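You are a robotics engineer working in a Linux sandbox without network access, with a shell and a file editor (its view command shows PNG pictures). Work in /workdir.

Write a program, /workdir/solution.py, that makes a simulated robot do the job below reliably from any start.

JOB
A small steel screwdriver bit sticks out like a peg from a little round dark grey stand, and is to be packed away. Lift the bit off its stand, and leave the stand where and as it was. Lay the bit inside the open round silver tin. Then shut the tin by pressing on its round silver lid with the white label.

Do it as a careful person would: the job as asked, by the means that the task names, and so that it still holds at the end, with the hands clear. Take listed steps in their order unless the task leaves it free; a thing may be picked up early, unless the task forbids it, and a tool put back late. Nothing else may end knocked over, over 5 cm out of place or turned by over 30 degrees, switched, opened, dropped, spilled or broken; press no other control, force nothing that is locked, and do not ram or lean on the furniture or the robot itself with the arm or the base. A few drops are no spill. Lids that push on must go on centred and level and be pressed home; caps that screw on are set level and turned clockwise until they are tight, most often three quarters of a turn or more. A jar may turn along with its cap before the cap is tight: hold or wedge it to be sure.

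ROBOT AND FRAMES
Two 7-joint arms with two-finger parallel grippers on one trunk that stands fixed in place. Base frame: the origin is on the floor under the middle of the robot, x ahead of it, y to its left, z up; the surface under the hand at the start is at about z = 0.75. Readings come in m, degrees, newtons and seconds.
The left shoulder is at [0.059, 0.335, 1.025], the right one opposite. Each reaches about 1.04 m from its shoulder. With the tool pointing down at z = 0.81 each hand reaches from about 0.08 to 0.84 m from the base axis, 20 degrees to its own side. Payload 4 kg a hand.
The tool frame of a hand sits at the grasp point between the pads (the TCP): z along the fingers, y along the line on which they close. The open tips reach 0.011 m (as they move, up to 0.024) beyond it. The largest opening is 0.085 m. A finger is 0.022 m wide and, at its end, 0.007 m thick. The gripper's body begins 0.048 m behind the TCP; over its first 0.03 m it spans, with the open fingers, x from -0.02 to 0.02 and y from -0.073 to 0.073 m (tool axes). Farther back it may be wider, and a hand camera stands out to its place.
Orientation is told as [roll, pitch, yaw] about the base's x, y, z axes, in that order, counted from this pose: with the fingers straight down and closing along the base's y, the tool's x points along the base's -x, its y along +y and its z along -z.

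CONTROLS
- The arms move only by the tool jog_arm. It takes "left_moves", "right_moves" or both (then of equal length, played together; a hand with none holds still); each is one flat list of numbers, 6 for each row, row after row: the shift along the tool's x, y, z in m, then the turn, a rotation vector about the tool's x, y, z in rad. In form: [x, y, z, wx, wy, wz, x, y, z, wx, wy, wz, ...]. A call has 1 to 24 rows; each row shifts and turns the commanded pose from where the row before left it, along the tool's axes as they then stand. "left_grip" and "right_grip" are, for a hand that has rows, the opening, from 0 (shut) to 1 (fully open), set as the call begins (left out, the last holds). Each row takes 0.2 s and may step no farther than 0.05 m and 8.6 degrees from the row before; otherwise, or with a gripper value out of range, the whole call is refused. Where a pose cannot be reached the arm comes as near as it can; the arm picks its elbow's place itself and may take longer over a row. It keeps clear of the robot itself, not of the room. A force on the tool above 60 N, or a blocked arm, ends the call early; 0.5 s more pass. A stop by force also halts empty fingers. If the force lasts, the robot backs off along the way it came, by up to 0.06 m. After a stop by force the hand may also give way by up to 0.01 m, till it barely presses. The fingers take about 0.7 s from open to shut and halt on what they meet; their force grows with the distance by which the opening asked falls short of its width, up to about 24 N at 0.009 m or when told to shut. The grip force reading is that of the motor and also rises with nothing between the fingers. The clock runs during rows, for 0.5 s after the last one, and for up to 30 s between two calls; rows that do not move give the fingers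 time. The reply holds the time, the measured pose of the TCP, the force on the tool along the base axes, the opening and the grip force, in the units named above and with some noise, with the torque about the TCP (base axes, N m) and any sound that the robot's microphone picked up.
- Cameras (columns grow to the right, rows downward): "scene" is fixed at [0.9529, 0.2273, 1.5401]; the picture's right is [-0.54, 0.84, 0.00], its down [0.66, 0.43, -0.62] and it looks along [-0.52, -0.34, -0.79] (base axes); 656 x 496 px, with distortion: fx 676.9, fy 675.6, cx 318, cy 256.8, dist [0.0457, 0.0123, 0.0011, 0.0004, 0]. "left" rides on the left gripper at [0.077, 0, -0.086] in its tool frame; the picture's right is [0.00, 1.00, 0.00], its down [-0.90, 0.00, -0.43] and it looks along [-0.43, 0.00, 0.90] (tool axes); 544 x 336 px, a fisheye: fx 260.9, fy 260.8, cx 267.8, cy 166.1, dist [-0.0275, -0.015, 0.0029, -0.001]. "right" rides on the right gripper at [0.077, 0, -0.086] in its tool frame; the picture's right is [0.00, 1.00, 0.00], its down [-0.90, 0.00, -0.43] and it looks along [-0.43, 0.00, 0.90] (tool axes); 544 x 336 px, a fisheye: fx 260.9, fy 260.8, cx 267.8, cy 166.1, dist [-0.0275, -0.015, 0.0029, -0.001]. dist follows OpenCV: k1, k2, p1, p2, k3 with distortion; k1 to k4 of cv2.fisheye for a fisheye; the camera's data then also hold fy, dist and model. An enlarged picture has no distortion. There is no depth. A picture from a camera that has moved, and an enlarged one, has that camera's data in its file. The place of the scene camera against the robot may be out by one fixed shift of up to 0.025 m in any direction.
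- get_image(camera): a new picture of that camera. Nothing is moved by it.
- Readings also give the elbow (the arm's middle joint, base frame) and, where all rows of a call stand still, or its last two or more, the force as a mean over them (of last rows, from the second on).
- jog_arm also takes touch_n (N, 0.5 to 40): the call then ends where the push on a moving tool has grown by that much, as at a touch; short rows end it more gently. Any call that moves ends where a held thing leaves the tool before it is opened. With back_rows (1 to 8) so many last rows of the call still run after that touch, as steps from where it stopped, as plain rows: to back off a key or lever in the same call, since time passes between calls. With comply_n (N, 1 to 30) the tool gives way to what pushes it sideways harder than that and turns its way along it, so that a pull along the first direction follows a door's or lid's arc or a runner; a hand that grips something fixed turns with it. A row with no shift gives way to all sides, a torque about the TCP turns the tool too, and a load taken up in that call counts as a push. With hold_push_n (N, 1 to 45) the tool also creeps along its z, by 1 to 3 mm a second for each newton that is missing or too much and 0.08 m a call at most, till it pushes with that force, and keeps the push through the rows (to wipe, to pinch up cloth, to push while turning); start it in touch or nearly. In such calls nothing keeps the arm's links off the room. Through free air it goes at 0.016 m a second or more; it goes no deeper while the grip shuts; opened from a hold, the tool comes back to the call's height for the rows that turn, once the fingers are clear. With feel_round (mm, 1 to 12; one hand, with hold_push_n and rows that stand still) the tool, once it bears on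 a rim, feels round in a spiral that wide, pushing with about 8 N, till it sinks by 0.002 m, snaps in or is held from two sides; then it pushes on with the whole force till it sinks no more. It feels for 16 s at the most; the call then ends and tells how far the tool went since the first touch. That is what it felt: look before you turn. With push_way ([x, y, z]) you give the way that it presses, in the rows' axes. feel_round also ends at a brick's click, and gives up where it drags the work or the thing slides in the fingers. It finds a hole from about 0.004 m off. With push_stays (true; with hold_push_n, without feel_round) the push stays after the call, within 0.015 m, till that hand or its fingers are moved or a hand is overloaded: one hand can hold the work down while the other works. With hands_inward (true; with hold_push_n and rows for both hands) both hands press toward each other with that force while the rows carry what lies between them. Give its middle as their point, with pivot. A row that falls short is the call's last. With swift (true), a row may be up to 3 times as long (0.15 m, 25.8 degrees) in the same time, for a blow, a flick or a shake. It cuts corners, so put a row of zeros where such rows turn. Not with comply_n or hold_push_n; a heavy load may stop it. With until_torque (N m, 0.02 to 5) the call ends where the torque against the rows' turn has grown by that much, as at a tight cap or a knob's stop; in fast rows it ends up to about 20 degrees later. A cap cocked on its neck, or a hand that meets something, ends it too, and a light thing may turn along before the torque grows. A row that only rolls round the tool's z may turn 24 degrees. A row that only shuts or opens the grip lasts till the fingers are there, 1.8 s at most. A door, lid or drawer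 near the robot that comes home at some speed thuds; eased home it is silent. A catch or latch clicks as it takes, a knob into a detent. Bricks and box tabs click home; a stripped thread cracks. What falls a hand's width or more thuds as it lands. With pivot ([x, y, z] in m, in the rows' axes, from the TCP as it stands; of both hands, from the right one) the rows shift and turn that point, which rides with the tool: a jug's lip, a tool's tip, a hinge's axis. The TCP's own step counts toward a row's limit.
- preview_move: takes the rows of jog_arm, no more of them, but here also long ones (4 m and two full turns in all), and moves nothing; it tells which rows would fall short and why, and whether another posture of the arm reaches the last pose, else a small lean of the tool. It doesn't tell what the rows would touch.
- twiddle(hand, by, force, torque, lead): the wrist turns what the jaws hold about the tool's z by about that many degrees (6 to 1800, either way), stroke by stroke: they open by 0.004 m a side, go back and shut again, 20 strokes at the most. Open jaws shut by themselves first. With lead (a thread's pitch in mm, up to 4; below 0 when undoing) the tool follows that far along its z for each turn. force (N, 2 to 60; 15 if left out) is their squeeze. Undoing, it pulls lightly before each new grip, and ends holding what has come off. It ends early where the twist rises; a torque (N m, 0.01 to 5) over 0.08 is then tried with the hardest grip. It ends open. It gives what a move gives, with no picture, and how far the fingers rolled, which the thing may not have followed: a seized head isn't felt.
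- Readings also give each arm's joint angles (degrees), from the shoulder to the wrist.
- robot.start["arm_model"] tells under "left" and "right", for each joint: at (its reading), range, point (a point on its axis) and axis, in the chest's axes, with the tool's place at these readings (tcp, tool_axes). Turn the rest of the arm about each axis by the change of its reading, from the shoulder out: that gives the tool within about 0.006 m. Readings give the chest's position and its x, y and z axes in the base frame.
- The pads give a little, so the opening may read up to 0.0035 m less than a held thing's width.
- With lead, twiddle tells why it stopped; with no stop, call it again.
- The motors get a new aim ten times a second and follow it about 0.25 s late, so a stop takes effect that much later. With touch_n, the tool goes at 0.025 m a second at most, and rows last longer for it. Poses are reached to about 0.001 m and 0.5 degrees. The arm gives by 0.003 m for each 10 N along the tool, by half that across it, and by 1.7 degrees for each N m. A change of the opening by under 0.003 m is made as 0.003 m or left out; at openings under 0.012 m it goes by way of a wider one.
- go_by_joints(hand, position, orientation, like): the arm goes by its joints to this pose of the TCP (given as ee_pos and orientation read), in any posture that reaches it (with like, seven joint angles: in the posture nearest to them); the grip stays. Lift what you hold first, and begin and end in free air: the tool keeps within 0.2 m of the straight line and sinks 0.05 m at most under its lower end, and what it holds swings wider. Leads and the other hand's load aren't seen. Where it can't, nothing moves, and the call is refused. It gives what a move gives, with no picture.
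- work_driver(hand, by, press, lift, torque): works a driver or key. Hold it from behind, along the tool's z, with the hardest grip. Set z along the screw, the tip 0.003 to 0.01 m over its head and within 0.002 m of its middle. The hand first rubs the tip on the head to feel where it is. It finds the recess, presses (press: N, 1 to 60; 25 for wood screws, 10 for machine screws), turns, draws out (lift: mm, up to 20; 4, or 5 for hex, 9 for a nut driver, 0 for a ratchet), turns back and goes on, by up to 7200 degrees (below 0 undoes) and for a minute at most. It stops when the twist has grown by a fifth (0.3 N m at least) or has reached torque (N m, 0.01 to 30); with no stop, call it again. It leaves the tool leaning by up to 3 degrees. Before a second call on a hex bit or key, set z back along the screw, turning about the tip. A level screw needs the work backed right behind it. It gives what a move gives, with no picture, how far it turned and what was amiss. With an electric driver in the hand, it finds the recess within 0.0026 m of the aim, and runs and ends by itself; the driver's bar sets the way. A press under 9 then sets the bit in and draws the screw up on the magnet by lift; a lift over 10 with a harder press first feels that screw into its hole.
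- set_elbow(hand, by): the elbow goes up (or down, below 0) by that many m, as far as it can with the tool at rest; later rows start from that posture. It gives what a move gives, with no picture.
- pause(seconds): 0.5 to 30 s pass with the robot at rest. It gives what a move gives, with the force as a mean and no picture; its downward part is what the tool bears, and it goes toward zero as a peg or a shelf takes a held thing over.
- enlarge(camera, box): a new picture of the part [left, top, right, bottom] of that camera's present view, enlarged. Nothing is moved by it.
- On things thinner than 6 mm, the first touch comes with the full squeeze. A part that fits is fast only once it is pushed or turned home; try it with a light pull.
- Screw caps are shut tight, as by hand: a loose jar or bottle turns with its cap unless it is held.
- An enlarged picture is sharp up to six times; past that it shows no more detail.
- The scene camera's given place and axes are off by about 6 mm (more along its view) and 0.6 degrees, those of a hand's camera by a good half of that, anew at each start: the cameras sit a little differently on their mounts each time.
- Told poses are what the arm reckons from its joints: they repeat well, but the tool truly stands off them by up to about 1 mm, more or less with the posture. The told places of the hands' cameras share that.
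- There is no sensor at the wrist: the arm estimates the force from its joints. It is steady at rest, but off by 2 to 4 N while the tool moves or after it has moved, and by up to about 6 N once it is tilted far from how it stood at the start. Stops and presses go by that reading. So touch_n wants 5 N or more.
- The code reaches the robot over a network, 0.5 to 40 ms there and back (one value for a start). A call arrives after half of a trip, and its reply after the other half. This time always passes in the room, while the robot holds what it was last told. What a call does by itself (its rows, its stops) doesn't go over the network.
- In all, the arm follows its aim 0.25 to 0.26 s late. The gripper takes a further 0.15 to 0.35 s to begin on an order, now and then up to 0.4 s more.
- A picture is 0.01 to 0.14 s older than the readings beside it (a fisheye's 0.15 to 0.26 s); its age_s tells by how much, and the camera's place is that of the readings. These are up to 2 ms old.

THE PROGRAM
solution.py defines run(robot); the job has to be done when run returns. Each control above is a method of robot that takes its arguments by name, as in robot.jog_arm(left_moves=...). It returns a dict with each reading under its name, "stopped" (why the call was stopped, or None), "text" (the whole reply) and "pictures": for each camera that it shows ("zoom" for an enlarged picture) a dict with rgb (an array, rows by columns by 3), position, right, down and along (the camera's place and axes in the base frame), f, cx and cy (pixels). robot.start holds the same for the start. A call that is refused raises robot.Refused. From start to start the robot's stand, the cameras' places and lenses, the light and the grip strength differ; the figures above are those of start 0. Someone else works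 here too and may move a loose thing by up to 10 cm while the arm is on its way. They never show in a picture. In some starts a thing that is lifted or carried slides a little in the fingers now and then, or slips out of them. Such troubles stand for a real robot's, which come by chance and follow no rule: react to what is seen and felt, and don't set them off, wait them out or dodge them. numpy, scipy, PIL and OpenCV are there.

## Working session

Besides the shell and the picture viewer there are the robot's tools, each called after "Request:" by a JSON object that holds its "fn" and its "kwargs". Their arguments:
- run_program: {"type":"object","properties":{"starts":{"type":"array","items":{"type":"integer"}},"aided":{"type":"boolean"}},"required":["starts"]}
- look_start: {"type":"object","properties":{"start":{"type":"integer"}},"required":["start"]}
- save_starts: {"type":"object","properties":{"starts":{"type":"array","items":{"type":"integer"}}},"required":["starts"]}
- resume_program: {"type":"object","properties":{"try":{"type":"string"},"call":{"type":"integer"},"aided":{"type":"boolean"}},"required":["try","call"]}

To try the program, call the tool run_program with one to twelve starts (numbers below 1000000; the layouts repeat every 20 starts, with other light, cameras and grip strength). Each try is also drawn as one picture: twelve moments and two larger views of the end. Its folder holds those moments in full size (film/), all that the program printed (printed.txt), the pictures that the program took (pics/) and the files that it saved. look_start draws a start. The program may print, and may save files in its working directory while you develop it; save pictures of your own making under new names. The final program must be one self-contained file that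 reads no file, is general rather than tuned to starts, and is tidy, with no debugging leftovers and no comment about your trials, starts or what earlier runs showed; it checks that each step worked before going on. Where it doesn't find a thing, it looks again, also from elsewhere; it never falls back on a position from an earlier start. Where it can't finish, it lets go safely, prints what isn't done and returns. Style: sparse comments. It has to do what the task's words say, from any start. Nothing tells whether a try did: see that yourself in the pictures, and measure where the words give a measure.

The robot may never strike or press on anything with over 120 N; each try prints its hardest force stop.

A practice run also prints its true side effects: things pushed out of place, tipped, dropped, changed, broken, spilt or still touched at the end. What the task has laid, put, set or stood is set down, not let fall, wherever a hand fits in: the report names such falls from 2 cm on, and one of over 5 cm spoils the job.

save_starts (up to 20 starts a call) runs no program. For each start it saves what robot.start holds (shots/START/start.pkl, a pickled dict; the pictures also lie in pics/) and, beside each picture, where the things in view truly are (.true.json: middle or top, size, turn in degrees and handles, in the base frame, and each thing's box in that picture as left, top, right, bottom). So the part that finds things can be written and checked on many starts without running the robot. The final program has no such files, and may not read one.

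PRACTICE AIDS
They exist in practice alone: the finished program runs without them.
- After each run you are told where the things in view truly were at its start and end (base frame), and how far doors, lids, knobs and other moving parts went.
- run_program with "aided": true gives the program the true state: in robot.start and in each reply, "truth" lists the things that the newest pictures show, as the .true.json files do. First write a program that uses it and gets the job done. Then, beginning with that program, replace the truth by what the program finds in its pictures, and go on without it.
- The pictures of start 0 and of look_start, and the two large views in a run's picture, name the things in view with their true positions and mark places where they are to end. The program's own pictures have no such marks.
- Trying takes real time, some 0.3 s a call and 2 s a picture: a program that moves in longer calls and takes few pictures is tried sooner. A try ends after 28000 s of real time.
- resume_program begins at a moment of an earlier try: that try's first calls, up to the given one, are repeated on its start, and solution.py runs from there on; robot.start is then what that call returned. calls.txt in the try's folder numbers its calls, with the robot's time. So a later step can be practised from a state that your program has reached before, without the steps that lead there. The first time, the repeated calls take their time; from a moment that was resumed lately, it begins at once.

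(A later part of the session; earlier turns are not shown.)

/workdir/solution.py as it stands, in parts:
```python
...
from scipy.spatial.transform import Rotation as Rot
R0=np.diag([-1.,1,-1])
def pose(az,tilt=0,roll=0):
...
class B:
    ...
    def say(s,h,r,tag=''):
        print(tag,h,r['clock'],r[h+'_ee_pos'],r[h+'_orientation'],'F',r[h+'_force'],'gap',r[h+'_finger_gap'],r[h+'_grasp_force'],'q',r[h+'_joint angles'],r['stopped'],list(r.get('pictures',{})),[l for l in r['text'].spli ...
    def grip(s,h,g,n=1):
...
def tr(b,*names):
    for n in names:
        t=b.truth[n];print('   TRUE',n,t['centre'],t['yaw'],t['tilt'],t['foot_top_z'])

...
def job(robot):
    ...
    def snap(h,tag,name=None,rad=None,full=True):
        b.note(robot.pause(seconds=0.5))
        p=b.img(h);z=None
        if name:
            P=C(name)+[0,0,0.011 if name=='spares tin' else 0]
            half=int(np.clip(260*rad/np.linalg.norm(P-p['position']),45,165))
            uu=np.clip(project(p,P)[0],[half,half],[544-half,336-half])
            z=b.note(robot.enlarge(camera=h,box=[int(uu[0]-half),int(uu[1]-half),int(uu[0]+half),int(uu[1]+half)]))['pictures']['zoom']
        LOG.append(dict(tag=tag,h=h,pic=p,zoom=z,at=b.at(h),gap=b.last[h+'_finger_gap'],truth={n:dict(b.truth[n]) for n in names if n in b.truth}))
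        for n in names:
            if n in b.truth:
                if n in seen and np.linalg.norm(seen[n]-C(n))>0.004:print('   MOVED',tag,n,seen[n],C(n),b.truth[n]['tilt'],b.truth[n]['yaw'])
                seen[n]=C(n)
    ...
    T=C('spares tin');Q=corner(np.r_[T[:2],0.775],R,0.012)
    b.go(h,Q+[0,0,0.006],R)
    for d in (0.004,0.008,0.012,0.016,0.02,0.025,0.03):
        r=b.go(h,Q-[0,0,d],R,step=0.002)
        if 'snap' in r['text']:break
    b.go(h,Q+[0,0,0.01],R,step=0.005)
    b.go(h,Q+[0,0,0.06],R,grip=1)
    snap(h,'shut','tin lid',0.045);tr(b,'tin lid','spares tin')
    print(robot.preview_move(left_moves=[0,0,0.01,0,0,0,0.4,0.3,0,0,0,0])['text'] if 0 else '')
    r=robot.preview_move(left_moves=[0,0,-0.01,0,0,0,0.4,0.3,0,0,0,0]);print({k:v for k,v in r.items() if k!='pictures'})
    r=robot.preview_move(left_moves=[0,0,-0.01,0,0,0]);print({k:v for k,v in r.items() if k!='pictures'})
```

View /tmp/a.png

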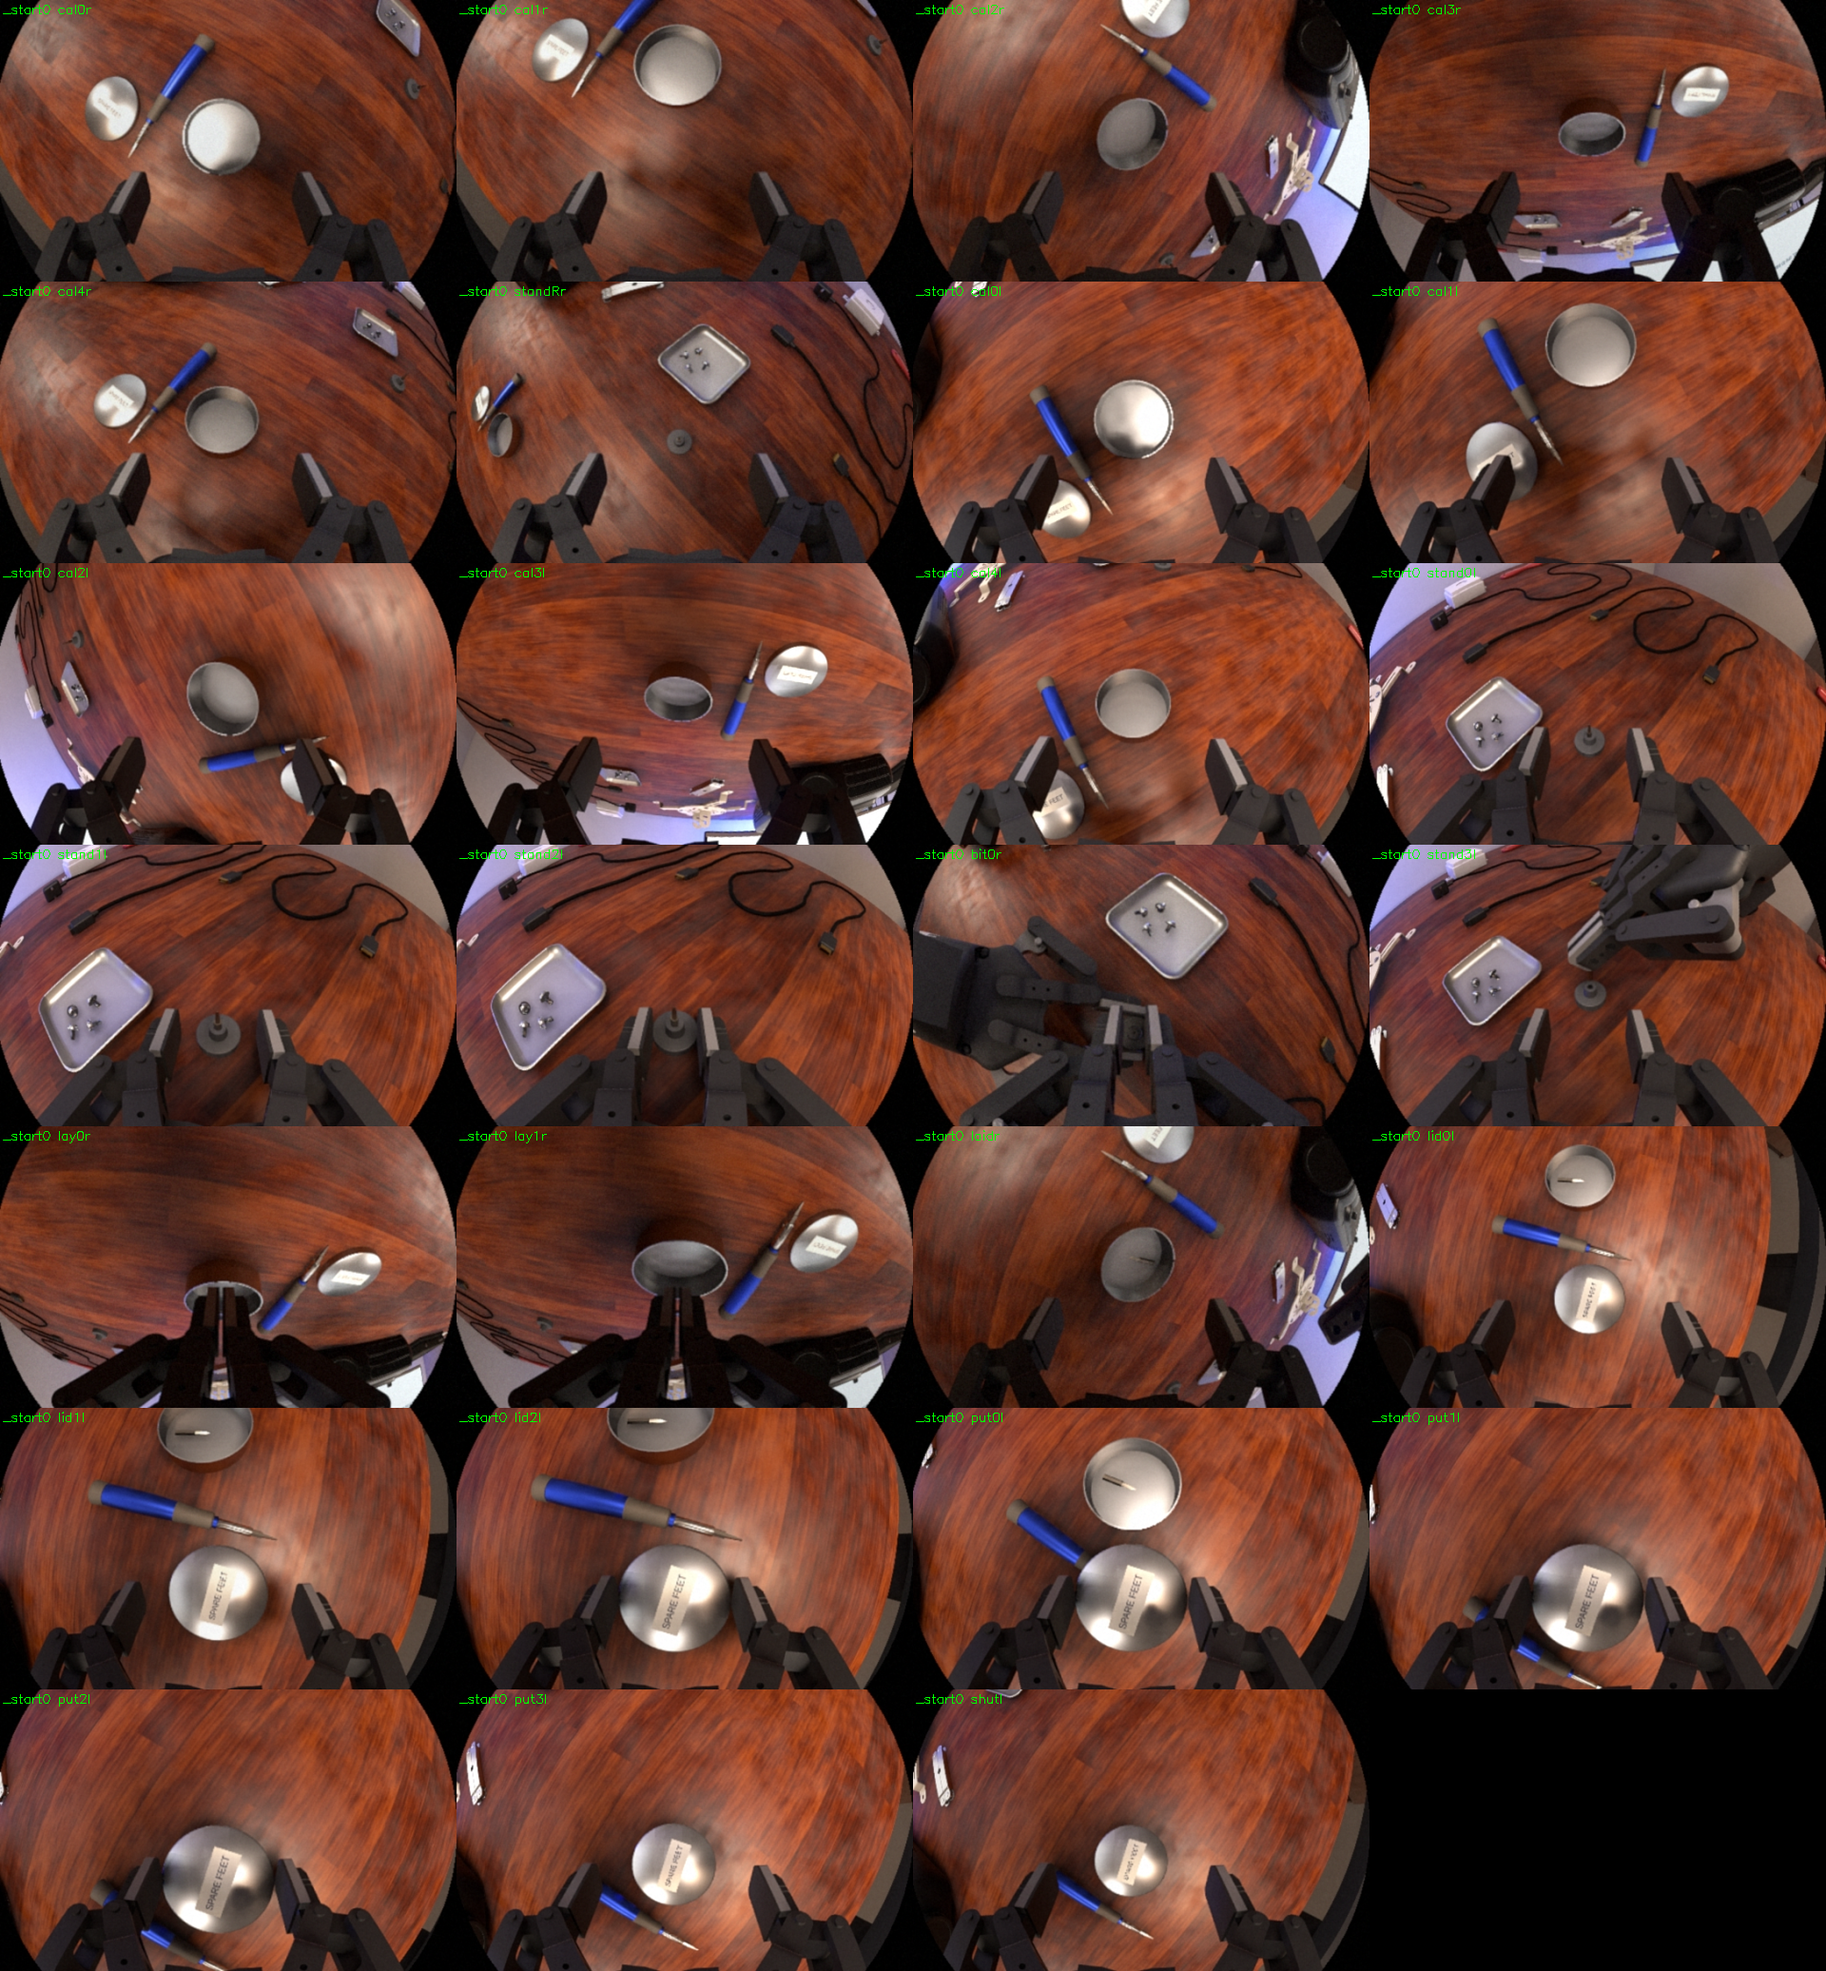

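View /tmp/b.png

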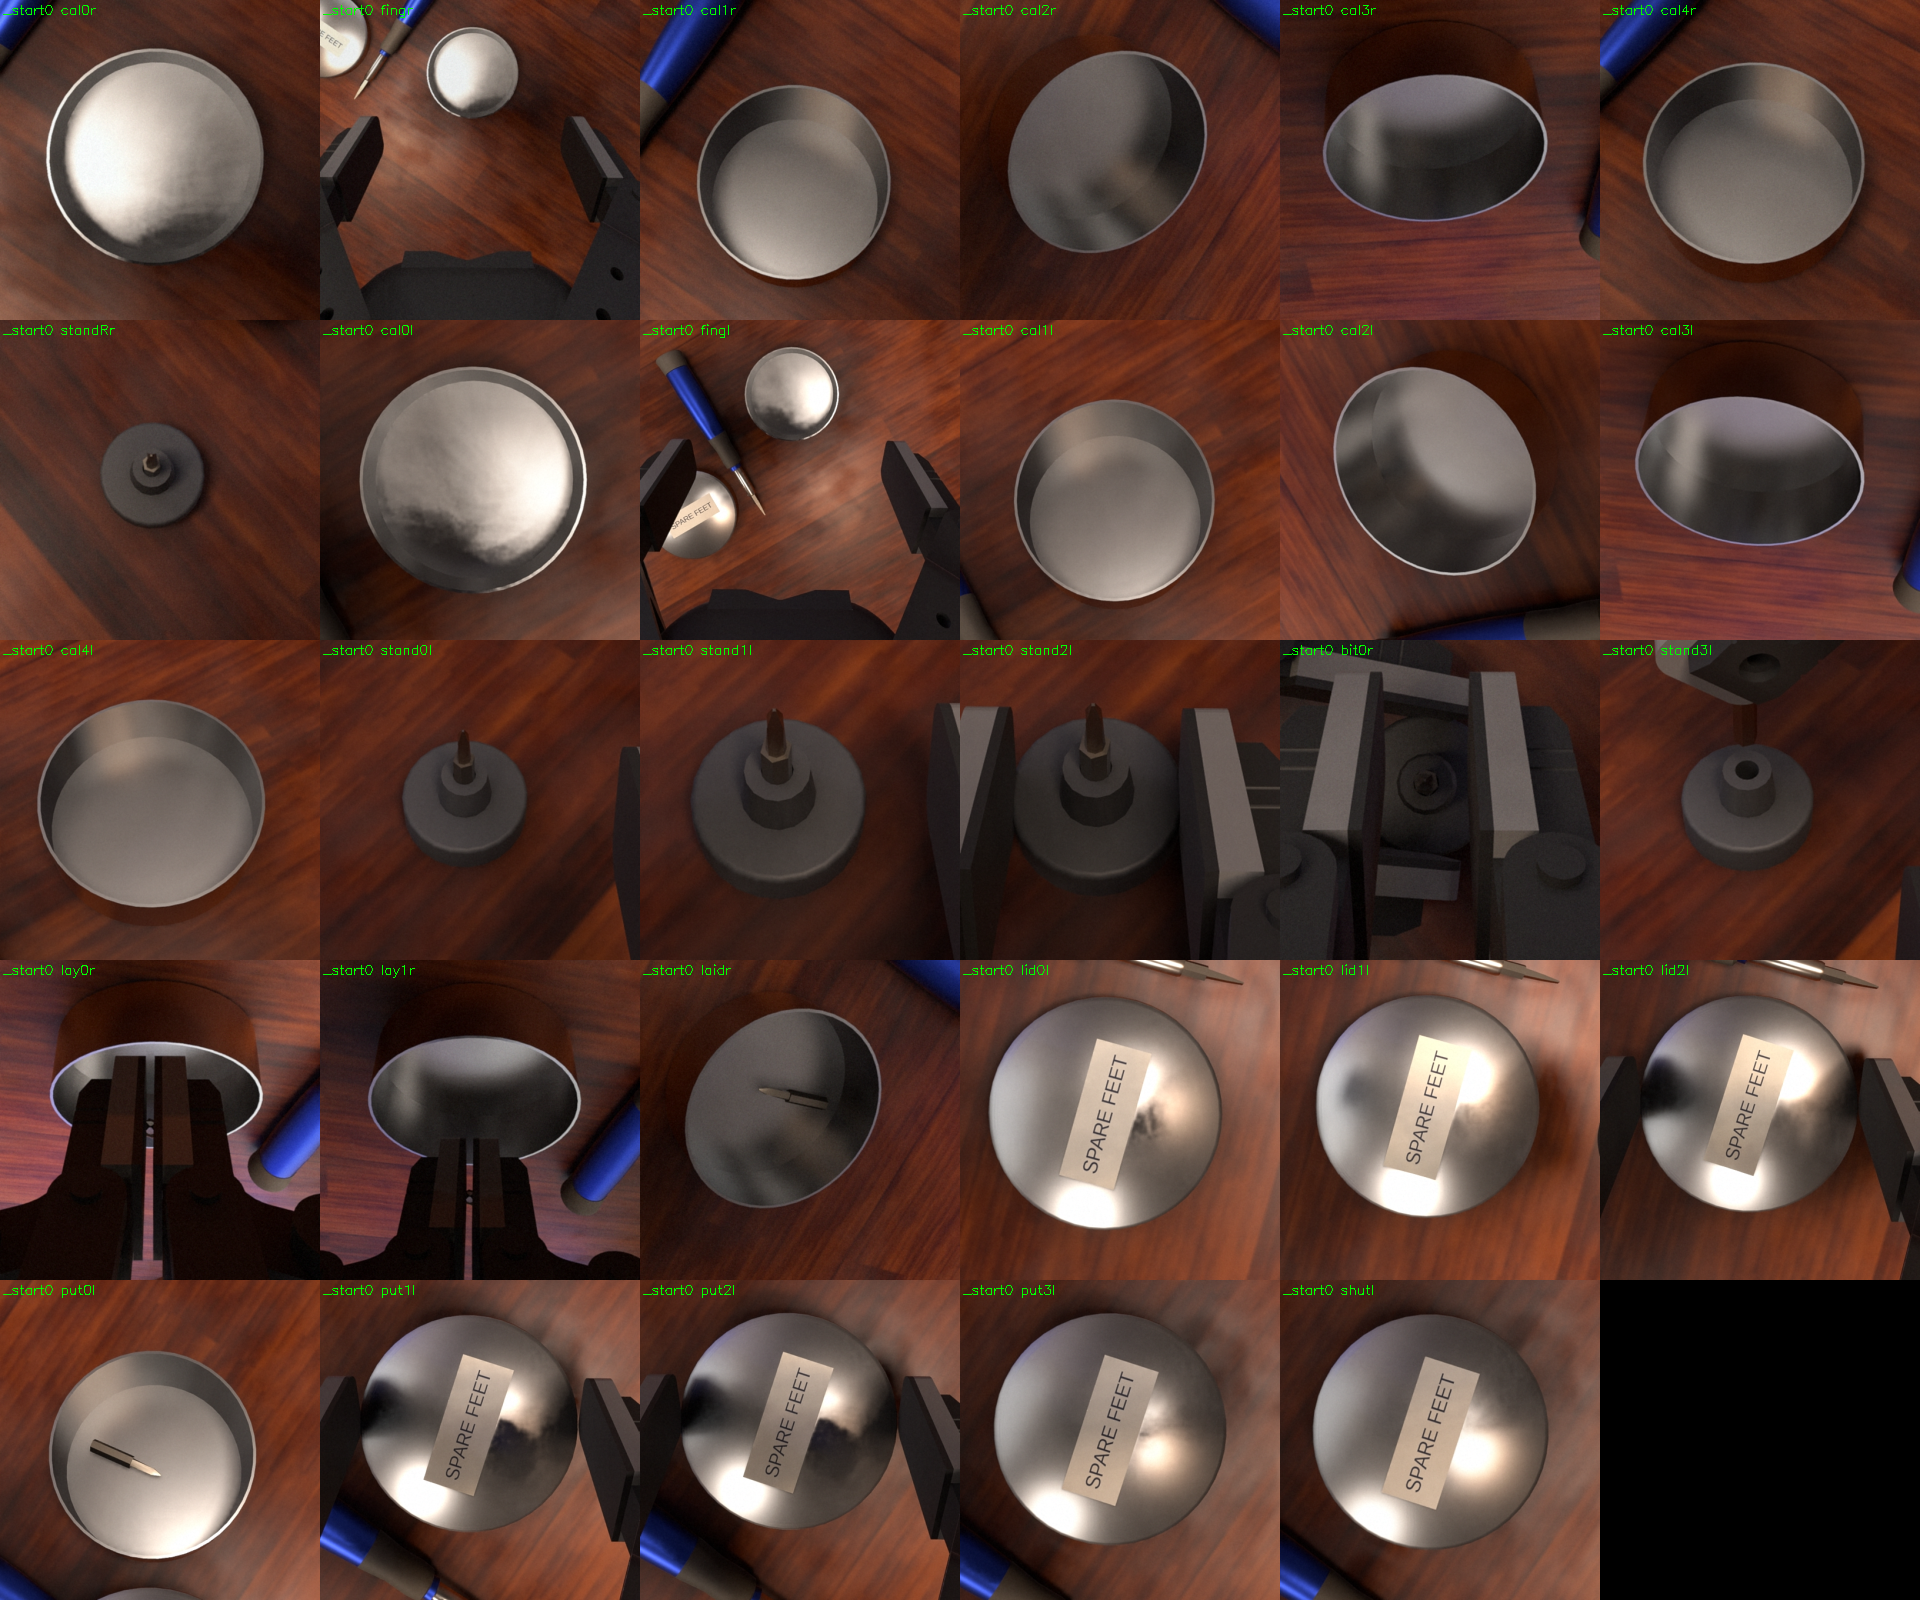

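```bash
cd /workdir && python3 - <<'E'
s=open('solution.py').read()
i=s.index("    print(robot.preview_move(left_moves=[0,0,0.01")
s=s[:i]
s=s.replace("        print(tag,h,r['clock']","        heard=[l for l in r['text'].split('\\n') if l.startswith('heard')]\n        if heard or r['stopped']:print(tag,h,r['clock'],r[h+'_force'],r[h+'_finger_gap'],heard,r['stopped'])\n        fprint(tag,h,r['clock']")
s=s.replace("R0=np.diag","def fprint(*a):\n    with open('say.txt','a') as f:print(*a,file=f)\nR0=np.diag",1)
s=s.replace("t=b.truth[n];print(","t=b.truth[n];fprint(")
s=s.replace(">0.004:print('   MOVED'",">0.004:(fprint if (n,tag) in [('cross bit',t) for t in ('stand3','lay0','lay1','laid')]+[('tin lid',t) for t in ('put0','put1','put2')] else print)('   MOVED'")
open('solution.py','w').write(s)
open('dev/collect1.py','w').write(s)
E
python3 -c "import solution"; tail -5 solution.py
```

```text
        r=b.go(h,Q-[0,0,d],R,step=0.002)
        if 'snap' in r['text']:break
    b.go(h,Q+[0,0,0.01],R,step=0.005)
    b.go(h,Q+[0,0,0.06],R,grip=1)
    snap(h,'shut','tin lid',0.045);tr(b,'tin lid','spares tin')
```

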